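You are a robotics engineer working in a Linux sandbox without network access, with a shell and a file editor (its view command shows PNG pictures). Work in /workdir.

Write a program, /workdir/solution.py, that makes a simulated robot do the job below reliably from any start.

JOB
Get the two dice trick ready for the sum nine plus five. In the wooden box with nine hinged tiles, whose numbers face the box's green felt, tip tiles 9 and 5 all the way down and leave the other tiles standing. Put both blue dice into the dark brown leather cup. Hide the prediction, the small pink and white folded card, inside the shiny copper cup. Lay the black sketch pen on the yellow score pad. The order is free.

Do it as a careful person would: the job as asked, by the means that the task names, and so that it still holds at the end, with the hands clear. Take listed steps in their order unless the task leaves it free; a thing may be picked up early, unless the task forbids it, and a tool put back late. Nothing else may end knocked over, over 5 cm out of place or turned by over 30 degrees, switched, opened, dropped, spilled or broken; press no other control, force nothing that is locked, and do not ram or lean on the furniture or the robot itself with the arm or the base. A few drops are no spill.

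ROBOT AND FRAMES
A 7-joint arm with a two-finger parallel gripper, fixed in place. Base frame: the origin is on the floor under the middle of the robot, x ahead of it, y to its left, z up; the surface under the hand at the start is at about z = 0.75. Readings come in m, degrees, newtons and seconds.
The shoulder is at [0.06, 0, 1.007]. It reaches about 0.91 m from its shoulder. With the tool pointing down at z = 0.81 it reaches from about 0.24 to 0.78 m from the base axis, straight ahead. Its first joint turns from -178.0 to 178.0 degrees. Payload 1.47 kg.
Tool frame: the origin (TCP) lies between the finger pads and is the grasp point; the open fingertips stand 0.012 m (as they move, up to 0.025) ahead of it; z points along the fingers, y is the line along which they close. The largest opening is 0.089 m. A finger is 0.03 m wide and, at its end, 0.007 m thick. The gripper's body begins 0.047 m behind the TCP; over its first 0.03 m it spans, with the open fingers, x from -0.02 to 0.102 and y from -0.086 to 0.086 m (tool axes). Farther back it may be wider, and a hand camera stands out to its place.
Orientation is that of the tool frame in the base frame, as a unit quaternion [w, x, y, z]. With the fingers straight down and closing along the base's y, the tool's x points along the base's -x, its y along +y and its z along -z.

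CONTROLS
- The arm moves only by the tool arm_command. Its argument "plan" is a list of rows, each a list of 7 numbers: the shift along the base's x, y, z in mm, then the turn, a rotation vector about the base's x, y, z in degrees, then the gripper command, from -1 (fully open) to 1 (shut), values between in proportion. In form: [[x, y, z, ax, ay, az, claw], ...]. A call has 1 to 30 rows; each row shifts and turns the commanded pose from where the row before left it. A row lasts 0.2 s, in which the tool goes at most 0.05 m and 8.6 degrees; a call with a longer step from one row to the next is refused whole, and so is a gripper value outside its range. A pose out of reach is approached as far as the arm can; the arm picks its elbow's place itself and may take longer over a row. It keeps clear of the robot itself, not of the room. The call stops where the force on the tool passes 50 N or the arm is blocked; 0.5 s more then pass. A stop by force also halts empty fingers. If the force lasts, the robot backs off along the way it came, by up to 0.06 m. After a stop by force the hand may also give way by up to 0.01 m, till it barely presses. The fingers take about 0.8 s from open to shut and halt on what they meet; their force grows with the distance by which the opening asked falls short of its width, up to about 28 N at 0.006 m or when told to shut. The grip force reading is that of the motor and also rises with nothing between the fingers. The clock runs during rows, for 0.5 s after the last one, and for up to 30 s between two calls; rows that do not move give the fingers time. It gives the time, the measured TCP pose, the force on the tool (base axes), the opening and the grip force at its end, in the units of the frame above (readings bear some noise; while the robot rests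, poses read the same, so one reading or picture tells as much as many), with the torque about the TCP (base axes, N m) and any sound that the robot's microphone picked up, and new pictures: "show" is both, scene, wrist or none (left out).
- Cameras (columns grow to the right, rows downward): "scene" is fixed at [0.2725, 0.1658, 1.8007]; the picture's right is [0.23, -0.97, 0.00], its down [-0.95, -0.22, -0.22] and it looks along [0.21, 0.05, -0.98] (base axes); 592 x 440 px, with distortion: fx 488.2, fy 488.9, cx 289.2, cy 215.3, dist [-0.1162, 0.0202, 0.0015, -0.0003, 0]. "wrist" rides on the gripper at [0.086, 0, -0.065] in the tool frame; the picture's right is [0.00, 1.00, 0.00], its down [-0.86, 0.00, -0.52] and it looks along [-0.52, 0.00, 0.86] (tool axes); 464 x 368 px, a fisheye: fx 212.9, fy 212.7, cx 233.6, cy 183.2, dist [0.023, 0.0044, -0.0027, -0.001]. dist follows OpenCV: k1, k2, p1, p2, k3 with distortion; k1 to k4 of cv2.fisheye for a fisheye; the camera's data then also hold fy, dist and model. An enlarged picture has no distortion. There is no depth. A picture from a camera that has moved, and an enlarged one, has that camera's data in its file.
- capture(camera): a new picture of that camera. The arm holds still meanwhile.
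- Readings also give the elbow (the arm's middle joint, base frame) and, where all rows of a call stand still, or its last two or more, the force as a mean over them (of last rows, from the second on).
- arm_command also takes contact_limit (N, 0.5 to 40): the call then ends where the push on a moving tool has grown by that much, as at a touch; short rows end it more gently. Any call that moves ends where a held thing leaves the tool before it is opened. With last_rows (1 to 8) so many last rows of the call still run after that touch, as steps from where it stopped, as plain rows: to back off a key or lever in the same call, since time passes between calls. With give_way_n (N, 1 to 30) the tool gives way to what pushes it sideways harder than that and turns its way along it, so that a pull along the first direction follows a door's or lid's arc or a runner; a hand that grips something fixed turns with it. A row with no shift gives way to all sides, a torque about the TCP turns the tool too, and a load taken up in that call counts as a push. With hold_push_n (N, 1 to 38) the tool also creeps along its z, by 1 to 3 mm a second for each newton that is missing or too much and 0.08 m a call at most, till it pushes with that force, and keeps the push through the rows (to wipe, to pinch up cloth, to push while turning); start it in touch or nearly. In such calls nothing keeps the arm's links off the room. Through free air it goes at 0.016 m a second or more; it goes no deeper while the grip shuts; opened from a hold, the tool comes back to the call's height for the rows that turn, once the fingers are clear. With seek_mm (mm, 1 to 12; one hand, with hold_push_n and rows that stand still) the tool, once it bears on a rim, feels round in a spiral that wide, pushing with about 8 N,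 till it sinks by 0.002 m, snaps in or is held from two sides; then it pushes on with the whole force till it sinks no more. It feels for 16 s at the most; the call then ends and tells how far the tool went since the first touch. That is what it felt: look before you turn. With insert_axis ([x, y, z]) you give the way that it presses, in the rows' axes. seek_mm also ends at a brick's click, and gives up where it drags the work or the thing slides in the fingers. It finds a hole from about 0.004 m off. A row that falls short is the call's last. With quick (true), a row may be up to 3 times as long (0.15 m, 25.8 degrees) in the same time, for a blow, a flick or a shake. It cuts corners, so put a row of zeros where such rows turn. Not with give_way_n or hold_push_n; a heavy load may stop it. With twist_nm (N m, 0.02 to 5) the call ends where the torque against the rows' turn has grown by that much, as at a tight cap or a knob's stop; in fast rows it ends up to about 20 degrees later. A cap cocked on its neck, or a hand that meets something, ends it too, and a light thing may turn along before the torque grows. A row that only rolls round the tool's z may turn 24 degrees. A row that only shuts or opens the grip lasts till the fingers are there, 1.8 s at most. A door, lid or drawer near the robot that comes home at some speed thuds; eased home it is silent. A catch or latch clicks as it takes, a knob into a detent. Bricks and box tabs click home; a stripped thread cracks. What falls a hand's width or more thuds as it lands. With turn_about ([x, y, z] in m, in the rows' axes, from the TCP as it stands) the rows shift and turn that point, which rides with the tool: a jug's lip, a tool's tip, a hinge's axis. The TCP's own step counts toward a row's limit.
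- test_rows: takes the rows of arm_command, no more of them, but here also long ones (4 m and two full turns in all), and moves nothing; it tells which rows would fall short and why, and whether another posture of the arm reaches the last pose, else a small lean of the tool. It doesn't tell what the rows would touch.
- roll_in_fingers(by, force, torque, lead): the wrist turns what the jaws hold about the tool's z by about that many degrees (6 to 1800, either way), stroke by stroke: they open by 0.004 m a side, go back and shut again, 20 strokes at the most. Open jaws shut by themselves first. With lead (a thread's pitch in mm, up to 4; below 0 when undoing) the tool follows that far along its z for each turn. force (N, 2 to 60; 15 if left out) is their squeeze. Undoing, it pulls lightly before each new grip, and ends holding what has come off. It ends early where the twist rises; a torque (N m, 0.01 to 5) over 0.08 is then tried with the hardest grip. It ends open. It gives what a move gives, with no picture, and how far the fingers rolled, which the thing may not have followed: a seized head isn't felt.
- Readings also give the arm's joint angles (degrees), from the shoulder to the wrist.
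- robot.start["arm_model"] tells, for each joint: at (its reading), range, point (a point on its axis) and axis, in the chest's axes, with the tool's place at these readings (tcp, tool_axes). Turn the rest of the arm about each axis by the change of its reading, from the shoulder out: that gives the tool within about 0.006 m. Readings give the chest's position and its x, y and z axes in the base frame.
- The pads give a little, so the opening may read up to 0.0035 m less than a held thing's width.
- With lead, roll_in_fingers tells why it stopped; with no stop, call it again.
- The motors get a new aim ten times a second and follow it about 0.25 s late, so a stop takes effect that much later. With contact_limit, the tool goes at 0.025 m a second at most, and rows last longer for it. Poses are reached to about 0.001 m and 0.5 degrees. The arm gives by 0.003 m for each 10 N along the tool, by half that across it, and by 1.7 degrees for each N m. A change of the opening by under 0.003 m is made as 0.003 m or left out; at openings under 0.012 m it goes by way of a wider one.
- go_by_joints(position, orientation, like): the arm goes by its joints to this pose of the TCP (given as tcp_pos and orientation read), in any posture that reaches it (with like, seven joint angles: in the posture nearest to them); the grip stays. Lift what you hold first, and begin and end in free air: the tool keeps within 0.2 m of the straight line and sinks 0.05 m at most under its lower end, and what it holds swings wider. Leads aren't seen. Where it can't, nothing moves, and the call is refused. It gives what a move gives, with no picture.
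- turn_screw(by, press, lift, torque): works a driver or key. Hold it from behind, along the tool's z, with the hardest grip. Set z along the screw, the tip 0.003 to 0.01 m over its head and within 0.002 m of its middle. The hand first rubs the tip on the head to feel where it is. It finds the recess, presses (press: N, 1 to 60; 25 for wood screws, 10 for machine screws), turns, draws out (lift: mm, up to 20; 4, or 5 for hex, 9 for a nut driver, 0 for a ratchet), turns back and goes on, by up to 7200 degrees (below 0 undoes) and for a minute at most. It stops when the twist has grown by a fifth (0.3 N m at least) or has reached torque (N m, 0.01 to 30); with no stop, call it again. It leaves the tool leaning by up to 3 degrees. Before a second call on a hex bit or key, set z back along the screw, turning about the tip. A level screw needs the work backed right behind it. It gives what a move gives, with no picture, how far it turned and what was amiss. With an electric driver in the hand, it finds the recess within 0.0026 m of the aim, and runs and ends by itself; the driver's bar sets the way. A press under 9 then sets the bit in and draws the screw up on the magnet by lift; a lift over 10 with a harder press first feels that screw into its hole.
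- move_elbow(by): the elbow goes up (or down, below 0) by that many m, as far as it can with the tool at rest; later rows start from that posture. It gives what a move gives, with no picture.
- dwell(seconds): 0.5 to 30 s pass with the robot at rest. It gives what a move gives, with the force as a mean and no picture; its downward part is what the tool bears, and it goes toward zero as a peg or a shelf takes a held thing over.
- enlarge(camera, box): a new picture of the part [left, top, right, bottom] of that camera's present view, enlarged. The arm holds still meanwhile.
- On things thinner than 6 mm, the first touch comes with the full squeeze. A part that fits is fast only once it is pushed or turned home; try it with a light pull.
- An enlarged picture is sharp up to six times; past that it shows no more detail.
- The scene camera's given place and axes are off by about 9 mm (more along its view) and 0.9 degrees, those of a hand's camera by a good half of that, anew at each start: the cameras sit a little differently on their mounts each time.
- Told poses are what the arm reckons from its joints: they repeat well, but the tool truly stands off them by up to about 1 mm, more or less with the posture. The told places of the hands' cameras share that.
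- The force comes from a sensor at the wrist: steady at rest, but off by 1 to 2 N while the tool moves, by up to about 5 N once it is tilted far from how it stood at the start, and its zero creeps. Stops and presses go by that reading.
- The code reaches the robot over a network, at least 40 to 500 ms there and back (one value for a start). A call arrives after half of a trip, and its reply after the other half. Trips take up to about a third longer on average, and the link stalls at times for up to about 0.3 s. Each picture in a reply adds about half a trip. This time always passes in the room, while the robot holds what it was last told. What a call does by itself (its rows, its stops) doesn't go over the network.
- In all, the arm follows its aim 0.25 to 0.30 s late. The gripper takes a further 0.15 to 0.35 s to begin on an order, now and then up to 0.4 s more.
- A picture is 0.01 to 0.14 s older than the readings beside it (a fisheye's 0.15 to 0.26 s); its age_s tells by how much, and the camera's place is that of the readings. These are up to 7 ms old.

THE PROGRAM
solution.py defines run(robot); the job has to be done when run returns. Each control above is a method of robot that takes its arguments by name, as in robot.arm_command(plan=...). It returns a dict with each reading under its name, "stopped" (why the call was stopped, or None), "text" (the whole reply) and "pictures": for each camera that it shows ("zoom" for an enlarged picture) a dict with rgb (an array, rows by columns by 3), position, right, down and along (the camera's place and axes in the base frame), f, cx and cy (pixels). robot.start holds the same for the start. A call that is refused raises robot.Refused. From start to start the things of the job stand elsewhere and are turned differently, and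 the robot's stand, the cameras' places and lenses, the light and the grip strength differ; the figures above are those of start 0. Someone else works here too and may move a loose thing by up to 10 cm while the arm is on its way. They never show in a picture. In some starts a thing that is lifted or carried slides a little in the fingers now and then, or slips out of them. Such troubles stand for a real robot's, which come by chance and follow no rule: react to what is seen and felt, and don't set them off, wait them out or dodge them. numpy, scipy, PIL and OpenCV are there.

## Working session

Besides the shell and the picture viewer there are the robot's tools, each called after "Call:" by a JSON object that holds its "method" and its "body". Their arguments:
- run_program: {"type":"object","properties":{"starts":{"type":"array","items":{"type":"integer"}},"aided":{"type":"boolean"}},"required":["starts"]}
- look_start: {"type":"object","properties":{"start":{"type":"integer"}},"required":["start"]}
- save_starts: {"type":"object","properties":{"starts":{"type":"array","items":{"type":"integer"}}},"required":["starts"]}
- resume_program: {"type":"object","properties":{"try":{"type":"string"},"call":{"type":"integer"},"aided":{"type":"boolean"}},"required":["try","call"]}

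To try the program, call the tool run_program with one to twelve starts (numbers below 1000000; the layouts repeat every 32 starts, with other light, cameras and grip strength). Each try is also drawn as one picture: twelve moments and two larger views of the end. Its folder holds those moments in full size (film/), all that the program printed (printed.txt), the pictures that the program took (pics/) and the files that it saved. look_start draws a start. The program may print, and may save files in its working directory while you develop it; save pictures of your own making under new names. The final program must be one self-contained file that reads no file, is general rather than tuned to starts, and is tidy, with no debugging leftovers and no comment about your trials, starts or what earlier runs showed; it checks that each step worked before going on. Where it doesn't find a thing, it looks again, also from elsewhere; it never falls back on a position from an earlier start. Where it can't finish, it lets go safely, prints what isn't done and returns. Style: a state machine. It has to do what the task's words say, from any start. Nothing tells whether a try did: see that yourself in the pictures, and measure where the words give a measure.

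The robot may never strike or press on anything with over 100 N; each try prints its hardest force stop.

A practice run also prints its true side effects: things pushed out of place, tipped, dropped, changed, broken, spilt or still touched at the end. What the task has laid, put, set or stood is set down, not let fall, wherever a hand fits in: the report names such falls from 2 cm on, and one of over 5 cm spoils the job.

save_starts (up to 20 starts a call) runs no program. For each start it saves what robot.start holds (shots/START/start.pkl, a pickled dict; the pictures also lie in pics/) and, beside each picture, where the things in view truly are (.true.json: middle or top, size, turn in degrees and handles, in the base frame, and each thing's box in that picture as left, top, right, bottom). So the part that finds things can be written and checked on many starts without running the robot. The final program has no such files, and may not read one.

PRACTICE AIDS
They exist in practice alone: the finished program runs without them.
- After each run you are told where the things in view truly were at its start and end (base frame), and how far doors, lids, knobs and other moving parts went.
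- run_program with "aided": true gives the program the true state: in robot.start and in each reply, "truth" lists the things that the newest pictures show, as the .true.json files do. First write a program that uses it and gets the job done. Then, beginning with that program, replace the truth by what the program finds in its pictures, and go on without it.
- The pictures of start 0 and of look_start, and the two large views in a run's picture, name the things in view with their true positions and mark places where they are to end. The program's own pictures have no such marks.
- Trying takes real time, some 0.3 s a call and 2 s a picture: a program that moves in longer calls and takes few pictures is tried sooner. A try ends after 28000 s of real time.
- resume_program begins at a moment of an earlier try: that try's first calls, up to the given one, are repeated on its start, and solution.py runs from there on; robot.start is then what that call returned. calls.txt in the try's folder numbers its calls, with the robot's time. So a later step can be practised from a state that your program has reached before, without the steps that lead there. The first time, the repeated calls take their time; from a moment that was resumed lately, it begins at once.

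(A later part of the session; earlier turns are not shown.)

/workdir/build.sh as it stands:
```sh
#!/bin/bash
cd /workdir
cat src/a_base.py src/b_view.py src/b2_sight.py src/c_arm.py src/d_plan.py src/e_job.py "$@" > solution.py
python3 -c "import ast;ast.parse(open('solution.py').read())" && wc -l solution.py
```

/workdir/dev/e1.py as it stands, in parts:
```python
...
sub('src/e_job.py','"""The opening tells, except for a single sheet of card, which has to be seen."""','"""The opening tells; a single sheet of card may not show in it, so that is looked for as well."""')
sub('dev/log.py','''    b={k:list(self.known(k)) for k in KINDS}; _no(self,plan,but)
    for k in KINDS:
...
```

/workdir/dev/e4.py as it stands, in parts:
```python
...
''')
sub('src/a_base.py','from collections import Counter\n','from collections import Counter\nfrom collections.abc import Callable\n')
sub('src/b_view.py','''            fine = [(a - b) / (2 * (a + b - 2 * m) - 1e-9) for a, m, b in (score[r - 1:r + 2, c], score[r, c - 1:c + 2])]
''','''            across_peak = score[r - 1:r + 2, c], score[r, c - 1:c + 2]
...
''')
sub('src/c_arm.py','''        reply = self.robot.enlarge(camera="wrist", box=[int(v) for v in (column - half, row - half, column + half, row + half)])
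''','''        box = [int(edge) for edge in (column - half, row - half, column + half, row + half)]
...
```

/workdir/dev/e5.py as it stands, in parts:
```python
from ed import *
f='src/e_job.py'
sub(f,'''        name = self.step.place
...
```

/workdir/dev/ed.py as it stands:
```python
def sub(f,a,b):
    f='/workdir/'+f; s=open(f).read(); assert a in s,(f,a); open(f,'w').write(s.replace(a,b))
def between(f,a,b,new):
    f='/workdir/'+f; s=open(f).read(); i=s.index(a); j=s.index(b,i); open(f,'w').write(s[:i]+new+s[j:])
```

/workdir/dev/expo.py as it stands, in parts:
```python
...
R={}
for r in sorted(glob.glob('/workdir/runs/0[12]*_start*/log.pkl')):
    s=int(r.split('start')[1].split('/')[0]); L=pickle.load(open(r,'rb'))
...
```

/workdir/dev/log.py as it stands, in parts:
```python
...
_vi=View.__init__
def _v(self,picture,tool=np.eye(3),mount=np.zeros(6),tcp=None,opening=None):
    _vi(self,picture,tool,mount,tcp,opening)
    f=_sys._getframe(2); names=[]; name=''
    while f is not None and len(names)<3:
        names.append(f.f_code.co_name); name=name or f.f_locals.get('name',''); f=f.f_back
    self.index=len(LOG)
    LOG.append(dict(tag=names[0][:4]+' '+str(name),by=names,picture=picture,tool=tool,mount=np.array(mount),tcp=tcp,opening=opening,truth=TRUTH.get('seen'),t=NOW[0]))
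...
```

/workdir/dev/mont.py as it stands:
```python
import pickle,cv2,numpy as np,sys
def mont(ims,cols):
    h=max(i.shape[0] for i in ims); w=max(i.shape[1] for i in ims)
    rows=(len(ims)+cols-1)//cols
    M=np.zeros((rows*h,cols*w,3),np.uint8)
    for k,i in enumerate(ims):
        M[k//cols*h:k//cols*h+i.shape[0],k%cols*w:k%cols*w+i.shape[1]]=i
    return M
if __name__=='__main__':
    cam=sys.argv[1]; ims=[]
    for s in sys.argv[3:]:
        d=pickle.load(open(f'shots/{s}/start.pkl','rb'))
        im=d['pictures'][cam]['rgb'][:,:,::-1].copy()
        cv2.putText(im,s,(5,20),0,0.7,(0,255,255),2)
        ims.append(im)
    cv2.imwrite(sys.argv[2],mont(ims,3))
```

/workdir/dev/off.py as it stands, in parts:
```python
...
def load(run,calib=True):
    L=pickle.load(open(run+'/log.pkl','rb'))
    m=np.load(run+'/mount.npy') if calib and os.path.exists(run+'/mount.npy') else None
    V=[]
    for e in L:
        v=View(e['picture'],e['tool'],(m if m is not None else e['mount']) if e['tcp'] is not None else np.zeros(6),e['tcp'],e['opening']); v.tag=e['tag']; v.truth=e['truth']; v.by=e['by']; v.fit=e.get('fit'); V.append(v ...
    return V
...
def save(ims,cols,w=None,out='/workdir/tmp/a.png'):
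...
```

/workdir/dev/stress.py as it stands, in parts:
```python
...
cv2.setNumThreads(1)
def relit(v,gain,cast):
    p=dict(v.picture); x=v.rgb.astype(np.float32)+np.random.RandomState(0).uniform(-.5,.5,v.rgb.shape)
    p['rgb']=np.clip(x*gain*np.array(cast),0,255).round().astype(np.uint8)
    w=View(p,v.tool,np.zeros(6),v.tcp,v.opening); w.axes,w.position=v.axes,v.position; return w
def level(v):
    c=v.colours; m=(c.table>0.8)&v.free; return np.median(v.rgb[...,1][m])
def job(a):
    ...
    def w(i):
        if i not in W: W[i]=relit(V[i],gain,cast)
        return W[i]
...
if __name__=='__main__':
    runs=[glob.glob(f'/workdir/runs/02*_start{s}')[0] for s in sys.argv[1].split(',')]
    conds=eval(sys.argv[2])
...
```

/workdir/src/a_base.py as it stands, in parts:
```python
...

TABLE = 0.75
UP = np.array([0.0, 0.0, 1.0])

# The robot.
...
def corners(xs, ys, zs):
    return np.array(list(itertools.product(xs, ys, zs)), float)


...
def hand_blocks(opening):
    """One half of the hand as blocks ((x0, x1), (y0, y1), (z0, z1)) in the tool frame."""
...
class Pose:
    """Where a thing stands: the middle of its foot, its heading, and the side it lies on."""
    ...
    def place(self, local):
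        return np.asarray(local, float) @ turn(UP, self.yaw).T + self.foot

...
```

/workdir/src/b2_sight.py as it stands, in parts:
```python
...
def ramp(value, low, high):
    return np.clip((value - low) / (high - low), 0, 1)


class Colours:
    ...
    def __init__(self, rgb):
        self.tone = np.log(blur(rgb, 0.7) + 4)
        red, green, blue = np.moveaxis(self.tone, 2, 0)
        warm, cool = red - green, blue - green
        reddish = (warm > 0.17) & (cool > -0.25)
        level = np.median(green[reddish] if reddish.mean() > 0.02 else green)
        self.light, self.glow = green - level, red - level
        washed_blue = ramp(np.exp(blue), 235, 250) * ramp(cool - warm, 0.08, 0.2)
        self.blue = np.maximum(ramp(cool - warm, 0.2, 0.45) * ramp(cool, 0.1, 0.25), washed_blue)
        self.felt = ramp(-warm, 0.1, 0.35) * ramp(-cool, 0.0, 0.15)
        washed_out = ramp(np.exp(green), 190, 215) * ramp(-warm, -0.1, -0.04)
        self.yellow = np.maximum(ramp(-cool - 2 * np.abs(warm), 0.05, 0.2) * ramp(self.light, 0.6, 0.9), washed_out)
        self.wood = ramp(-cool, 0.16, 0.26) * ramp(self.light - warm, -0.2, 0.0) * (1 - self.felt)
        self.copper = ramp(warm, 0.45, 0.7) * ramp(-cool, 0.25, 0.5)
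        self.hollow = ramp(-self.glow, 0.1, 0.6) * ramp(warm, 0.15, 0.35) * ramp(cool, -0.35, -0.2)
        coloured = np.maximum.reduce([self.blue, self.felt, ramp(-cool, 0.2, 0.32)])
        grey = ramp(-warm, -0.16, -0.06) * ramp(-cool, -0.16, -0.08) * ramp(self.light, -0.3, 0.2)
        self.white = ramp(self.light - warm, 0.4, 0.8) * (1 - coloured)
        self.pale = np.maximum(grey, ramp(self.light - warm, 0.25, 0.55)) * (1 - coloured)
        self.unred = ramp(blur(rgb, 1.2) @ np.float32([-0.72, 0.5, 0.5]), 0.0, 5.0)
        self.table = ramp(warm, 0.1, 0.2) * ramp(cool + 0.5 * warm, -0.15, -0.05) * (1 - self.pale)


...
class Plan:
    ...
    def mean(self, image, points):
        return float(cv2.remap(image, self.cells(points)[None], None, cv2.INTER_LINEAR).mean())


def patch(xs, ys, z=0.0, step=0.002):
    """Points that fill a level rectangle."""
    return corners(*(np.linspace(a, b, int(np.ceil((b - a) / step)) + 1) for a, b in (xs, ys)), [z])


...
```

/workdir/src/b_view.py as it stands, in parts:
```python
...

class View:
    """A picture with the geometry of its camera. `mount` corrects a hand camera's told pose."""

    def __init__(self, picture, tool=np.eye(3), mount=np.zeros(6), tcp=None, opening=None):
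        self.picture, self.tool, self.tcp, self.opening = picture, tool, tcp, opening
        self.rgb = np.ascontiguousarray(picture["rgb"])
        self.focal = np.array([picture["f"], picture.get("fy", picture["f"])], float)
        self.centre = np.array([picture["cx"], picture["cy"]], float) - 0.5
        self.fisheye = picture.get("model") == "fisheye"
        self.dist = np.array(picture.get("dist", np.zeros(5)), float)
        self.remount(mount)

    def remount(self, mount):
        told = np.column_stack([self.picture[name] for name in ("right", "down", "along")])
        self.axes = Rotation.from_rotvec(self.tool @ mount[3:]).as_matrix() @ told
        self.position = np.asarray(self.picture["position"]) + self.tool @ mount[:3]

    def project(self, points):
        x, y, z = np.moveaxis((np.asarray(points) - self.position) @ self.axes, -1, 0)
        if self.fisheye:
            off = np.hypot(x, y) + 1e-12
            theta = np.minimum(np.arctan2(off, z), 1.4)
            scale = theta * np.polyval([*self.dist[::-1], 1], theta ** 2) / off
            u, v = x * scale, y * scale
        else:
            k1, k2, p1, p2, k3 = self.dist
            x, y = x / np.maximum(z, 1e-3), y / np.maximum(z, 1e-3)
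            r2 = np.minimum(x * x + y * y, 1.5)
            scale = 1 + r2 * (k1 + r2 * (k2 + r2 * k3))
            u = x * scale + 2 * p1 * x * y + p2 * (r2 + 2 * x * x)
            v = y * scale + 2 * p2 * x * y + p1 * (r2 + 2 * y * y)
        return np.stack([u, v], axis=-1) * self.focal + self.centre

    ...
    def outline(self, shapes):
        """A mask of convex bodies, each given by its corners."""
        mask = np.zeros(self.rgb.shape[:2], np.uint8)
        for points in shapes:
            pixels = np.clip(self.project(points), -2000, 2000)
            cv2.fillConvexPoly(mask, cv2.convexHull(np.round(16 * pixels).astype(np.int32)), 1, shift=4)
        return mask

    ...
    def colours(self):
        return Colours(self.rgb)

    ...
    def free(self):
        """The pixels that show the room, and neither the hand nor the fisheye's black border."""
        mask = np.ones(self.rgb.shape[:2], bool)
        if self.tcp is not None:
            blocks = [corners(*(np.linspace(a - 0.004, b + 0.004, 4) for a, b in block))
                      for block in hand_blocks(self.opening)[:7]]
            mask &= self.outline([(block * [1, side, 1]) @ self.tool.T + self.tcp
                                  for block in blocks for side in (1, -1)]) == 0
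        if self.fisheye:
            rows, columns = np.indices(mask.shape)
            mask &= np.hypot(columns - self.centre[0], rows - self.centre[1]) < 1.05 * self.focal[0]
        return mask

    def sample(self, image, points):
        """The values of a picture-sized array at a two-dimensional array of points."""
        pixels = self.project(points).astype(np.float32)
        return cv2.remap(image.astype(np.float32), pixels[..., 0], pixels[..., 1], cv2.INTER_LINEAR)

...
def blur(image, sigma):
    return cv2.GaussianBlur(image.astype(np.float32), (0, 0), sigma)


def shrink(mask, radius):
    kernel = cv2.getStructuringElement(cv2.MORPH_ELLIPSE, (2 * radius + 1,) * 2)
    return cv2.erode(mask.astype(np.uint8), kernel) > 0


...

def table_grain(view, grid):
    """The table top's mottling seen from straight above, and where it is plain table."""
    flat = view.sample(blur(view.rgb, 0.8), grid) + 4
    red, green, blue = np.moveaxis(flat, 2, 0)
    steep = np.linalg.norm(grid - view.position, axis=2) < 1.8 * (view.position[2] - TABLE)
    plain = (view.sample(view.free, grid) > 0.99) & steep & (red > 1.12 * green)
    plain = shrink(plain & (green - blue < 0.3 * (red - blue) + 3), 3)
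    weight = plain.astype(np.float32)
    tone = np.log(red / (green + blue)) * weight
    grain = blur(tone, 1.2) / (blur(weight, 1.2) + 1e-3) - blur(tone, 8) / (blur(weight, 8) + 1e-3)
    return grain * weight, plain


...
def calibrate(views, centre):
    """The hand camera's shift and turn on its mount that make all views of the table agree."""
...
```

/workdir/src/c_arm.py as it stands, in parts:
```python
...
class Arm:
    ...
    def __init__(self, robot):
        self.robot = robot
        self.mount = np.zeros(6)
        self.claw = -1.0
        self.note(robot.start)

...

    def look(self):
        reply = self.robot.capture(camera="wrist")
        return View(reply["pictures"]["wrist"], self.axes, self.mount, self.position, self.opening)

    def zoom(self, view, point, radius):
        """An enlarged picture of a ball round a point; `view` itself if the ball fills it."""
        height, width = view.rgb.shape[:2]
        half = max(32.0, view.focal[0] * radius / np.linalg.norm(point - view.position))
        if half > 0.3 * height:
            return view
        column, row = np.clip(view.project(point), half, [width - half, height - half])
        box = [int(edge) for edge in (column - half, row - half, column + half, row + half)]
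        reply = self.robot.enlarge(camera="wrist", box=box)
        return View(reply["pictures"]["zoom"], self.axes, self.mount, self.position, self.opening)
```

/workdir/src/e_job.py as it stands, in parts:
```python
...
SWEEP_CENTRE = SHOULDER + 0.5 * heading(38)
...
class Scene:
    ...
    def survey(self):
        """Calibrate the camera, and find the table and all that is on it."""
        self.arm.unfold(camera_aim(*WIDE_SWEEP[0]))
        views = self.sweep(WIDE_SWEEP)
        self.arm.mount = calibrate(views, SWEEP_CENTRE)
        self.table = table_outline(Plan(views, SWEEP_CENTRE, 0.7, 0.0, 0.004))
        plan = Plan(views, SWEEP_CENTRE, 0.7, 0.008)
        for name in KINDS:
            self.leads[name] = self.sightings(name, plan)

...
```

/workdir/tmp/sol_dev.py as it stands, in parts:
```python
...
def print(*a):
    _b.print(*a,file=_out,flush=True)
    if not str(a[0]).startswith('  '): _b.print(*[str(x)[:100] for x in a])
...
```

```bash
cd /workdir/dev; python3 expo.py
```

```text
green shots [(1004, 25.0), (1010, 26.0), (1038, 26.0), (1073, 27.0)] med 40.0 [(20, 59.0), (1027, 61.0), (1058, 74.0), (1096, 77.0), (219, 109.0)]
green run [(122, 23.0), (66, 24.0), (91, 24.0), (107, 24.0)] med 30.0 [(213, 41.0), (117, 43.0), (89, 44.0), (204, 44.0), (219, 76.0)]
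warm shots [(14, 0.369), (22, 0.421), (1089, 0.421), (1006, 0.422)] med 0.507 [(1100, 0.641), (1059, 0.647), (1049, 0.656), (1073, 0.66), (19, 0.661)]
warm run [(130, 0.511), (72, 0.522), (204, 0.523), (69, 0.537)] med 0.591 [(125, 0.662), (126, 0.662), (113, 0.671), (145, 0.681), (103, 0.707)]
cool shots [(1059, -0.246), (1060, -0.213), (1040, -0.198), (1010, -0.182)] med -0.115 [(1096, -0.038), (1037, -0.037), (1004, -0.035), (27, -0.035), (1020, 0.0)]
cool run [(103, -0.21), (143, -0.208), (126, -0.201), (113, -0.196)] med -0.113 [(127, -0.065), (116, -0.061), (72, -0.059), (130, -0.057), (79, -0.034)]
noise shots [(219, 0.013), (1058, 0.013), (1069, 0.014), (1067, 0.016)] med 0.026 [(1073, 0.047), (1068, 0.047), (1051, 0.048), (31, 0.049), (1038, 0.049)]
noise run [(219, 0.015), (120, 0.021), (204, 0.021), (89, 0.022)] med 0.033 [(91, 0.053), (127, 0.054), (136, 0.055), (107, 0.059), (114, 0.063)]
sharp shots [(1067, 1.607), (1114, 1.635), (1005, 1.646), (1118, 1.647)] med 1.964 [(1032, 2.309), (1100, 2.33), (11, 2.333), (1075, 2.334), (1059, 2.432)]
sharp run [(72, 1.499), (70, 1.54), (106, 1.54), (122, 1.577)] med 1.818 [(89, 2.162), (109, 2.209), (69, 2.223), (118, 2.272), (204, 2.275)]
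clipped shots [(3, 0.0), (1095, 0.0), (1073, 0.0), (1040, 0.0)] med 0.0 [(1058, 0.012), (1016, 0.014), (1069, 0.016), (1116, 0.024), (1099, 0.029)]
clipped run [(70, 0.0), (66, 0.0), (69, 0.0), (72, 0.0)] med 0.0 [(118, 0.0), (213, 0.0), (204, 0.0), (117, 0.0), (219, 0.002)]
range shots [(1058, 0.604), (1036, 0.648), (20, 0.657), (14, 0.659)] med 0.916 [(1090, 1.64), (1081, 1.735), (1049, 1.872), (1116, 1.902), (1073, 2.037)]
range run [(109, 0.811), (213, 0.835), (204, 0.837), (219, 0.85)] med 1.211 [(116, 1.609), (126, 1.653), (122, 1.665), (217, 1.992), (115, 2.416)]
[ 1.090e+02  4.430e-01 -1.420e-01  1.300e-02  1.674e+00  6.000e-03
  8.280e-01]
```

```bash
cd /workdir/dev; cat > cast.py <<'E'
from off import *
rows=[]
for r in sorted(glob.glob('/workdir/runs/0[12]*_start*/log.pkl')):
    run=os.path.dirname(r); V=load(run)
    if len(V)<8: continue
    T=[];W=[];F=[];Y=[];G=[]
    for v in V[:7]:
        c=v.colours; t=c.tone; wc=np.dstack([t[...,0]-t[...,1],t[...,2]-t[...,1]])
        red=(wc[...,0]>0.25)&(wc[...,1]>-0.35)&v.free
        T.append(wc[shrink(red,3)]); F.append(wc[shrink((c.felt>0.6)&v.free,2)]); W.append(wc[shrink((c.wood>0.5)&(c.light>0.8)&(c.yellow<0.5)&v.free,1)])
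    for v in V[7:]:
        if v.fit and v.fit[0]=='pen' and v.fit[1]>0.3 and not v.tag.startswith('conf'):
            p=Pose(v.fit[2],v.fit[3]); pts=p.place(patch((0.04,0.065),(-0.001,0.001),0.008))[None]
            t=[v.sample(v.colours.tone[...,k],pts).mean() for k in range(3)]; G.append([t[0]-t[1],t[2]-t[1],np.exp(t[1])]); break
    m=lambda L: np.median(np.vstack(L),axis=0) if len(L) and len(np.vstack(L)) else np.full(3,np.nan)
    rows.append((run[-12:],*m(T),*m(F)[:2],*m(G)))
rows.sort(key=lambda r:r[2])
for r in rows: print(r[0],'table %.2f %.2f felt %.2f %.2f cap %.2f %.2f %.0f'%r[1:])
A=np.array([r[1:] for r in rows]); A=A[np.isfinite(A).all(1)]
print(np.round(np.corrcoef(A.T),2)); print(A.mean(0),A.std(0))
E
python3 cast.py
```

```text
017_start103 table 0.57 -0.18 felt -0.43 -0.44 cap 0.00 -0.03 257
019_start119 table 0.46 -0.18 felt -0.50 -0.40 cap 0.00 0.00 258
018_start113 table 0.48 -0.18 felt -0.51 -0.40 cap nan nan nan
021_start143 table 0.55 -0.16 felt -0.49 -0.41 cap -0.00 -0.00 258
/017_start96 table 0.53 -0.16 felt -0.46 -0.41 cap -0.00 -0.00 258
019_start126 table 0.53 -0.16 felt -0.48 -0.41 cap -0.00 0.00 258
/013_start89 table 0.46 -0.16 felt -0.55 -0.38 cap -0.01 -0.05 255
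/014_start89 table 0.46 -0.16 felt -0.55 -0.38 cap nan nan nan
019_start125 table 0.53 -0.15 felt -0.52 -0.40 cap -0.03 0.00 259
017_start105 table 0.48 -0.15 felt -0.52 -0.39 cap 0.03 -0.02 245
/010_start70 table 0.67 -0.15 felt -0.57 -0.44 cap nan nan nan
017_start108 table 0.46 -0.14 felt -0.54 -0.39 cap 0.02 -0.01 247
019_start145 table 0.50 -0.14 felt -0.51 -0.38 cap 0.03 -0.01 248
022_start217 table 0.48 -0.14 felt -0.55 -0.37 cap -0.00 -0.03 252
018_start112 table 0.45 -0.14 felt -0.54 -0.38 cap -0.03 0.00 252
018_start109 table 0.48 -0.13 felt -0.56 -0.36 cap -0.01 -0.06 195
019_start124 table 0.51 -0.13 felt -0.52 -0.36 cap 0.03 -0.05 162
/013_start91 table 0.48 -0.12 felt -0.53 -0.37 cap 0.00 -0.01 258
/017_start97 table 0.46 -0.12 felt -0.53 -0.36 cap -0.00 0.00 258
/013_start74 table 0.45 -0.12 felt -0.54 -0.34 cap nan nan nan
/015_start74 table 0.45 -0.12 felt -0.54 -0.34 cap nan nan nan
021_start133 table 0.47 -0.12 felt -0.54 -0.36 cap -0.00 0.00 259
019_start122 table 0.43 -0.12 felt -0.57 -0.35 cap 0.00 0.00 259
022_start203 table 0.47 -0.12 felt -0.51 -0.36 cap 0.00 -0.01 257
017_start107 table 0.46 -0.12 felt -0.56 -0.34 cap 0.01 -0.01 248
018_start117 table 0.53 -0.11 felt -0.50 -0.37 cap -0.00 0.00 259
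017_start100 table 0.49 -0.11 felt -0.52 -0.35 cap 0.02 -0.02 238
022_start219 table 0.44 -0.11 felt -0.48 -0.34 cap 0.00 -0.00 258
018_start114 table 0.43 -0.11 felt -0.59 -0.35 cap -0.03 -0.03 233
019_start127 table 0.45 -0.11 felt -0.54 -0.32 cap -0.01 0.00 258
/012_start66 table 0.46 -0.10 felt -0.54 -0.33 cap -0.01 -0.02 208
018_start110 table 0.45 -0.10 felt -0.57 -0.34 cap -0.01 -0.03 246
/016_start69 table 0.43 -0.10 felt -0.59 -0.33 cap -0.03 -0.02 242
/013_start69 table 0.43 -0.10 felt -0.59 -0.33 cap -0.04 -0.02 235
018_start118 table 0.47 -0.10 felt -0.54 -0.33 cap 0.00 0.00 259
022_start213 table 0.56 -0.10 felt -0.47 -0.36 cap -0.00 0.01 255
021_start134 table 0.43 -0.10 felt -0.59 -0.33 cap -0.04 -0.00 257
/017_start99 table 0.46 -0.09 felt -0.54 -0.33 cap -0.00 -0.01 256
022_start221 table 0.49 -0.09 felt -0.57 -0.34 cap -0.04 0.03 206
019_start120 table 0.47 -0.09 felt -0.53 -0.33 cap 0.00 -0.01 252
018_start116 table 0.47 -0.09 felt -0.55 -0.31 cap -0.02 0.02 240
018_start106 table 0.46 -0.09 felt -0.51 -0.31 cap 0.01 -0.02 252
022_start204 table 0.41 -0.08 felt -0.57 -0.31 cap 0.01 -0.00 257
018_start115 table 0.47 -0.08 felt -0.55 -0.31 cap -0.00 -0.00 259
021_start136 table 0.50 -0.07 felt -0.54 -0.32 cap -0.00 -0.01 248
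021_start130 table 0.40 -0.07 felt -0.63 -0.27 cap -0.09 0.02 185
/013_start72 table 0.44 -0.06 felt -0.60 -0.31 cap -0.00 0.00 258
/013_start79 table 0.43 -0.04 felt -0.62 -0.28 cap -0.00 -0.00 259
[[ 1.   -0.54  0.8  -0.71  0.36 -0.03  0.1 ]
 [-0.54  1.   -0.65  0.95 -0.29  0.29 -0.14]
 [ 0.8  -0.65  1.   -0.73  0.53 -0.06  0.28]
 [-0.71  0.95 -0.73  1.   -0.35  0.21 -0.23]
 [ 0.36 -0.29  0.53 -0.35  1.   -0.36  0.29]
 [-0.03  0.29 -0.06  0.21 -0.36  1.    0.29]
 [ 0.1  -0.14  0.28 -0.23  0.29  0.29  1.  ]]
[ 4.73334839e-01 -1.15178383e-01 -5.37629757e-01 -3.51338777e-01
 -5.78990093e-03 -9.25468844e-03  2.45730258e+02] [3.89956619e-02 3.12955702e-02 4.07256985e-02 3.54849669e-02
 2.16424381e-02 1.76578285e-02 2.16850331e+01]
```

```bash
cd /workdir/dev; cat log.py; python3 - <<'E'
from ed import *
sub('src/a_base.py','''TABLE = 0.75
''','''TABLE = 0.75
TABLE_TINT = np.array([0.47, 0.0, -0.115])      # log of its red, green and blue over its green
''')
between('src/b_view.py','class View:','    def remount','''class View:
    """A picture with the geometry of its camera; `mount` corrects its told pose and `gains` its colours."""

    def __init__(self, picture, tool, tcp, opening, mount, gains):
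        self.picture, self.tool, self.tcp, self.opening = picture, tool, tcp, opening
        self.focal = np.array([picture["f"], picture.get("fy", picture["f"])], float)
        self.centre = np.array([picture["cx"], picture["cy"]], float) - 0.5
        self.fisheye = picture.get("model") == "fisheye"
        self.dist = np.array(picture.get("dist", np.zeros(5)), float)
        self.remount(mount)
        self.rebalance(gains)

    def rebalance(self, gains):
        self.rgb = np.minimum(self.picture["rgb"] * gains, 255).astype(np.float32, order="C")

''')
between('src/b_view.py','        mask = np.ones(self.rgb.shape[:2], bool)','        if self.fisheye:\n            rows','''        blocks = [corners(*(np.linspace(a - 0.004, b + 0.004, 4) for a, b in block))
                  for block in hand_blocks(self.opening)[:7]]
        mask = self.outline([(block * [1, side, 1]) @ self.tool.T + self.tcp
                             for block in blocks for side in (1, -1)]) == 0
''')
sub('src/b_view.py','''def table_grain(view, grid):''','''def white_balance(views):
    """The gains that take out the colour cast, judged by the table top, which fills most of these views."""
    tones = np.log(np.vstack([blur(view.picture["rgb"], 2.0)[view.free] for view in views]) + 4)
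    casts = tones - tones[:, 1:2] - TABLE_TINT
    cast = np.zeros(3)
    for _ in range(4):
        cast = np.median(casts[(np.abs(casts - cast) < 0.22).all(axis=1)], axis=0)
    gains = np.exp(cast.max() - cast)
    for view in views:
        view.rebalance(gains)
    return gains


def table_grain(view, grid):''')
sub('src/c_arm.py','''        self.mount = np.zeros(6)
''','''        self.mount, self.gains = np.zeros(6), np.ones(3)
''')
between('src/c_arm.py','    def look(self):','    def zoom','''    def view(self, picture):
        return View(picture, self.axes, self.position, self.opening, self.mount, self.gains)

    def look(self):
        return self.view(self.robot.capture(camera="wrist")["pictures"]["wrist"])

''')
sub('src/c_arm.py','''        reply = self.robot.enlarge(camera="wrist", box=box)
        return View(reply["pictures"]["zoom"], self.axes, self.mount, self.position, self.opening)''','''        return self.view(self.robot.enlarge(camera="wrist", box=box)["pictures"]["zoom"])''')
sub('src/e_job.py','''        self.arm.mount = calibrate(views, SWEEP_CENTRE)
''','''        self.arm.gains = white_balance(views)
        self.arm.mount = calibrate(views, SWEEP_CENTRE)
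''')
E
```

```text
# ---- development logging (not part of the final program)
import pickle as _pk, sys as _sys, time as _time
_out=open('dev.txt','w')
import builtins as _b
def print(*a):
    _b.print(*a,file=_out,flush=True)
    if not str(a[0]).startswith('  '): _b.print(*[str(x)[:100] for x in a])
LOG=[]; TRUTH={}; TAG=['']; NOW=[0.0]
def _keep(reply):
    t=reply.get('truth')
    if 't' in reply: NOW[0]=reply['t']
    if t is not None: TRUTH['seen']=t
_note=Arm.note
def _n(self,reply):
    _keep(reply); self.reply=reply
    if reply.get('stopped'): print('  [stop]',reply['t'],reply['stopped'][:110],reply['tcp_pos'],reply['force'],reply['opening'])
    if 'sound' in reply.get('text','') or 'hear' in reply.get('text',''): print('  [sound]',reply['t'],[l for l in reply['text'].split('\n') if 'sound' in l or 'hear' in l])
    return _note(self,reply)
Arm.note=_n
_vi=View.__init__
def _v(self,picture,tool=np.eye(3),mount=np.zeros(6),tcp=None,opening=None):
    _vi(self,picture,tool,mount,tcp,opening)
    f=_sys._getframe(2); names=[]; name=''
    while f is not None and len(names)<3:
        names.append(f.f_code.co_name); name=name or f.f_locals.get('name',''); f=f.f_back
    self.index=len(LOG)
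    LOG.append(dict(tag=names[0][:4]+' '+str(name),by=names,picture=picture,tool=tool,mount=np.array(mount),tcp=tcp,opening=opening,truth=TRUTH.get('seen'),t=NOW[0]))
View.__init__=_v
def _p(p): return f"({p.foot[0]:.4f},{p.foot[1]:.4f},{p.foot[2]:.3f},{wrap(p.yaw):.0f}d"+(f",lie{p.lie}" if p.lie else "")+")"
def _wrapfit(name,fit):
    def f(views,guess,table):
        s,p=fit(views,guess,table); LOG[views[-1].index]['fit']=(name,s,p.foot,p.yaw,p.lie,guess.foot,guess.yaw,guess.lie,[v.index for v in views])
        print(f"  #{views[-1].index} t{NOW[0]:.0f} {_sys._getframe(1).f_code.co_name} {name} {s:.2f} {_p(p)} d{1000*apart(p.foot,guess.foot):.1f}"); return s,p
    return f
for _k in list(KINDS): KINDS[_k]=replace(KINDS[_k],fit=_wrapfit(_k,KINDS[_k].fit))
_choose=choose
def choose(options,extra=lambda aim:0.0):
    t0=_time.process_time(); c,aim=cheapest(options,extra)
    if aim is None: raise Setback("that place is out of reach")
    print(f"  aim {_sys._getframe(1).f_code.co_name} cost {c:.0f} (extra {extra(aim):.0f}) {np.round(aim.position,4)} roll {wrist_roll(aim.position,aim.axes):.0f} lean {np.degrees(np.arccos(min(1,-aim.axes[2,2]))):.0f} open {aim.opening} cpu {_time.process_time()-t0:.1f}")
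    return aim
_inside=contents
def contents(view,cup,height):
    a=_inside(view,cup,height); print(f"  inside unred {1e6*a:.0f} mm2"); return a
_ts=tiles_down
def tiles_down(view,box):
    s=_ts(view,box); print('  tiles',s); return s
_so=Arm.set_opening
def _s(self,o):
    _so(self,o)
    if o==0: print('  shut',self.opening,self.reply['force'])
Arm.set_opening=_s
_sv=Scene.survey
def _survey(self):
    _sv(self); TRUTH['table']=self.table; TRUTH['mount']=self.arm.mount
    print('  mount',np.round(1000*self.arm.mount,1),{k:len(v) for k,v in self.leads.items()})
Scene.survey=_survey
_no=Scene.notice
def _notice(self,plan,but):
    b={k:len(self.strays[k]) for k in KINDS}; _no(self,plan,but)
    for k in KINDS:
        for n in self.strays[k][b[k]:]: print('  noticed',k,_p(self.known(k)[0]),'->',_p(n),'view',len(LOG)-1)
Scene.notice=_notice
_run=run
def run(robot):
    class P:
        def __getattr__(s,n):
            f=getattr(robot,n)
            if n in('capture','enlarge'):
                def g(**k):
                    r=f(**k); _keep(r); return r
                return g
            return f
    try: _run(P())
    finally:
        _pk.dump(LOG,open('log.pkl','wb')); np.save('mount.npy',TRUTH.get('mount',np.zeros(6))); np.save('table.npy',TRUTH.get('table',np.zeros(6))); print('end t',NOW[0])
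```

```bash
cd /workdir/dev; python3 - <<'E'
from ed import *
sub('dev/log.py','''def _v(self,picture,tool=np.eye(3),mount=np.zeros(6),tcp=None,opening=None):
    _vi(self,picture,tool,mount,tcp,opening)
    f=_sys._getframe(2)''','''def _v(self,picture,tool,tcp,opening,mount,gains):
    _vi(self,picture,tool,tcp,opening,mount,gains)
    f=_sys._getframe(3)''')
sub('dev/log.py',"print('  mount',np.round(1000*self.arm.mount,1),","print('  mount',np.round(1000*self.arm.mount,1),'gains',np.round(self.arm.gains,2),")
sub('dev/off.py',"v=View(e['picture'],e['tool'],(m if m is not None else e['mount']) if e['tcp'] is not None else np.zeros(6),e['tcp'],e['opening']);","v=View(e['picture'],e['tool'],e['tcp'],e['opening'],m if m is not None else e['mount'],np.ones(3));")
sub('dev/off.py',"    return V\n","    g=white_balance(V[:7])\n    for v in V: v.rebalance(g); v.gains=g\n    return V\n")
between('dev/stress.py','def relit','def level','''def relit(v,gain,cast,gains):
    p=dict(v.picture); x=p['rgb'].astype(np.float32)+np.random.RandomState(0).uniform(-.5,.5,v.rgb.shape)
    p['rgb']=np.clip(x*gain*np.array(cast),0,255).round().astype(np.uint8)
    w=View(p,v.tool,v.tcp,v.opening,np.zeros(6),gains); w.axes,w.position=v.axes,v.position; return w
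''')
sub('dev/stress.py',"np.median(v.rgb[...,1][m])","np.median(v.picture['rgb'][...,1][m])")
sub('dev/stress.py',"    W={}\n","    W={}; gains=white_balance([relit(v,gain,cast,np.ones(3)) for v in V[:7]])\n")
sub('dev/stress.py',"relit(V[i],gain,cast)","relit(V[i],gain,cast,gains)")
sub('dev/stress.py',"f'/workdir/runs/02*_start{s}'","f'/workdir/runs/0[1-9]*_start{s}'")
sub('dev/stress.py',"glob.glob(f'/workdir/runs/0[1-9]*_start{s}')[0]","sorted(glob.glob(f'/workdir/runs/0[1-9]*_start{s}'))[-1]")
E
python3 - <<'E'
from off import *
for s in '103 119 143 213 219 130 79 136'.split():
    r=sorted(glob.glob(f'/workdir/runs/0[12]*_start{s}'))[-1]; t=time.time(); V=load(r); print(s,np.round(V[0].gains,3),round(time.time()-t,1))
E
time python3 stress.py 203,204,213,217,219,221,130,133,134,136,143 "[(0,(1,1,1)),(0,(1.08,1,0.9)),(0,(0.92,1,1.1))]"
```

```text
103 [1.    1.085 1.189] 0.4
119 [1.029 1.    1.081] 0.4
143 [1.    1.065 1.131] 0.5
213 [1.    1.089 1.072] 0.4
219 [1.049 1.002 1.   ] 0.6
130 [1.17  1.053 1.   ] 0.4
79 [1.167 1.085 1.   ] 0.5
136 [1.023 1.045 1.   ] 0.5
130 0 (1, 1, 1) ['#46 fit card 0.89 d3']
130 0 (1.08, 1, 0.9) ['#46 fit card 0.89 d3']
130 0 (0.92, 1, 1.1) ['#46 fit card 0.89 d3']
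real	3m11.025s
user	6m9.468s
sys	0m2.798s
```

```bash
cd /workdir/dev; time python3 stress.py 203,204,213,217,219,221,130,133,134,136,143 "[(17,(1,1,1)),(60,(1.05,1,0.95)),(76,(0.96,1,1.04)),(95,(1,1,1))]"
```

```text
204 17 (1, 1, 1) ['spot pad MISSING', '#50 fit pad 0.34 d0', '#55 conf pad 0.22 d5', '#57 fit pad 0.26 d1', '#62 conf pad 0.22 d7', '#65 fit pad 0.27 d0']
213 17 (1, 1, 1) ['spot pad MISSING']
219 17 (1, 1, 1) ['spot pad MISSING', 'spot die MISSING', 'spot die MISSING', '#10 fit die -11.18 d2', '#12 fit die -5.49 d0', '#33 fit die -2.93 d0', '#78 fit pad 0.00 d0', '#83 conf pad 0.17 d48', '#84 conf pad 0.27 d28', '#86 fit pad 0.00 d7', '#115 fit pad 0.00 d14', '#141 fit box 0.71 d3']
130 17 (1, 1, 1) ['#46 fit card 0.89 d3', '#65 fit pad 0.45 d1']
204 60 (1.05, 1, 0.95) ['#61 conf pen 0.86 d3']
219 60 (1.05, 1, 0.95) ['spot pad MISSING', 'spot die MISSING', '#10 fit die -9.48 d2', '#12 fit die -4.29 d0', '#33 fit die -2.39 d0', '#78 fit pad 0.36 d0', '#86 fit pad 0.35 d0', '#115 fit pad 0.35 d0']
130 60 (1.05, 1, 0.95) ['#46 fit card 0.89 d3']
143 60 (1.05, 1, 0.95) ['#83 fit pen 0.27 d1']
204 76 (0.96, 1, 1.04) ['#40 conf card 0.39 d0', '#61 conf pen 0.57 d4']
130 76 (0.96, 1, 1.04) ['spot card rank1', '#46 fit card 0.89 d3']
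133 76 (0.96, 1, 1.04) ['spot card rank1']
134 76 (0.96, 1, 1.04) ['spot card rank1']
136 76 (0.96, 1, 1.04) ['#45 conf card 0.41 d0', '#52 conf copper cup 0.52 d3']
143 76 (0.96, 1, 1.04) ['#69 fit card 0.66 d4', '#83 fit pen 0.00 d2', '#85 conf pen 0.00 d5']
203 95 (1, 1, 1) ['spot card rank1']
204 95 (1, 1, 1) ['spot card rank1', '#38 fit card 0.59 d0', '#40 conf card 0.27 d1', '#52 fit pen 0.20 d1', '#61 conf pen 0.35 d3']
213 95 (1, 1, 1) ['#38 fit card 0.74 d4', '#64 fit pen 0.00 d1']
217 95 (1, 1, 1) ['#44 conf copper cup 0.25 d1', '#52 fit pen 0.00 d1', '#54 conf pen 0.00 d2']
221 95 (1, 1, 1) ['#38 fit card 0.65 d0', '#50 fit card 0.59 d1', '#73 fit pen 0.27 d0']
130 95 (1, 1, 1) ['spot pad MISSING', '#46 fit card 0.89 d3', '#48 conf card 0.44 d3']
133 95 (1, 1, 1) ['#46 fit card 0.61 d0', '#48 conf card 0.46 d1', '#60 fit pen 0.00 d2']
134 95 (1, 1, 1) ['#46 conf card 0.46 d1']
136 95 (1, 1, 1) ['spot pen MISSING', '#43 fit card 0.56 d1', '#45 conf card 0.26 d0', '#52 conf copper cup 0.51 d3', '#68 fit card 0.60 d6', '#82 fit pen 0.13 d0', '#84 conf pen 0.00 d1']
143 95 (1, 1, 1) ['#46 fit card 0.55 d1', '#69 fit card 0.44 d4', '#71 conf card 0.25 d18', '#83 fit pen 0.00 d2', '#85 conf pen 0.00 d5']
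real	4m21.262s
user	8m29.083s
sys	0m3.653s
```

```bash
cd /workdir/dev; cat > t1.py <<'E'
from stress import *
ims=[]
for s,target,i in ((143,76,83),(217,95,52),(204,76,40),(143,95,69)):
    run=sorted(glob.glob(f'/workdir/runs/0[1-9]*_start{s}'))[-1]; V=load(run); gain=target/level(V[0]); cast=(1,1,1)
    gains=white_balance([relit(v,gain,cast,np.ones(3)) for v in V[:7]]); w=relit(V[i],gain,cast,gains); c=w.colours
    print(s,gain,gains,np.exp(c.tone[...,1]-c.light)[0,0])
    ims+= [w.rgb,255*c.white,255*c.pale]
save(ims,6,240)
E
python3 t1.py
```

```text
143 2.7142857142857144 [1.         1.09786446 1.18322971] 193.44545
217 3.392857142857143 [1.         1.01698284 1.0705081 ] 180.24884
204 1.6888888888888889 [1.12251794 1.03671616 1.        ] 177.67159
143 3.392857142857143 [1.         1.07651741 1.16539434] 259.0
```

View /workdir/tmp/a.png

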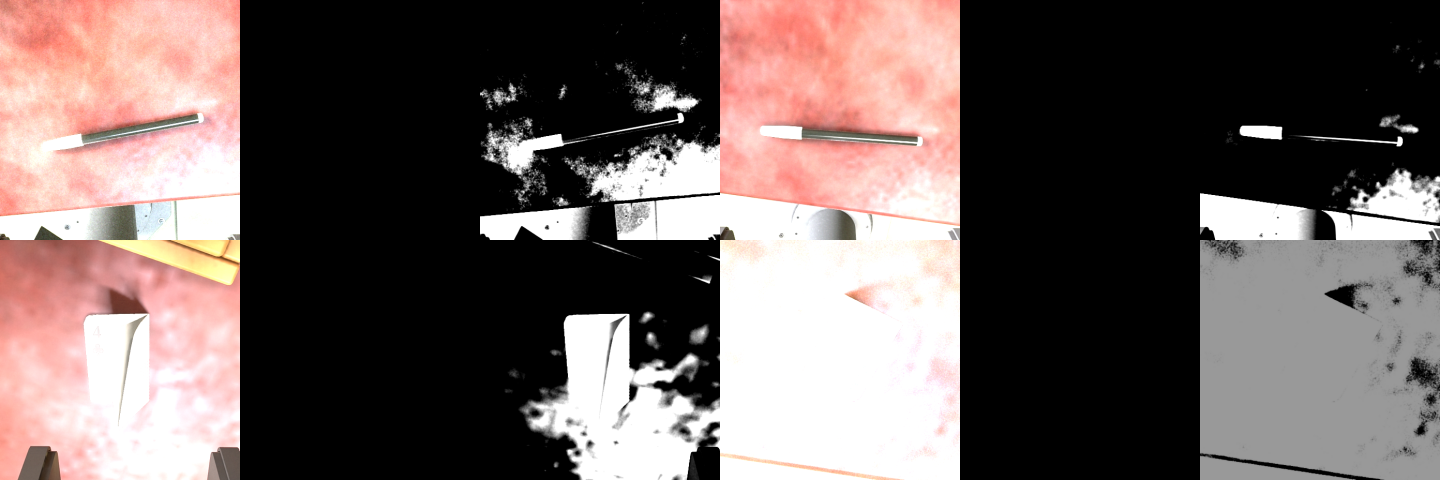

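```bash
cd /workdir/dev; python3 - <<'E'
from ed import *
sub('src/b2_sight.py','''        self.white = ramp(self.light - warm, 0.4, 0.8) * (1 - coloured)
''','''        burnt_out = ramp(np.exp(self.tone.min(axis=2)), 240, 255)
        self.white = np.maximum(burnt_out, ramp(self.light - warm, 0.4, 0.8)) * (1 - coloured)
''')
E
time python3 stress.py 203,204,213,217,219,221,130,133,134,136,143 "[(0,(1,1,1)),(76,(1,1,1))]"; cd ..; ./build.sh dev/log.py
```

```text
130 0 (1, 1, 1) ['#46 fit card 0.89 d3']
204 76 (1, 1, 1) ['#40 conf card 0.44 d0', '#61 conf pen 0.65 d4']
217 76 (1, 1, 1) ['spot card rank1']
130 76 (1, 1, 1) ['spot card rank1', '#46 fit card 0.89 d3']
133 76 (1, 1, 1) ['spot card rank1']
136 76 (1, 1, 1) ['#52 conf copper cup 0.52 d3']
143 76 (1, 1, 1) ['#69 fit card 0.63 d4']
1545 solution.py
real	2m19.595s
user	4m27.505s
sys	0m2.868s
```

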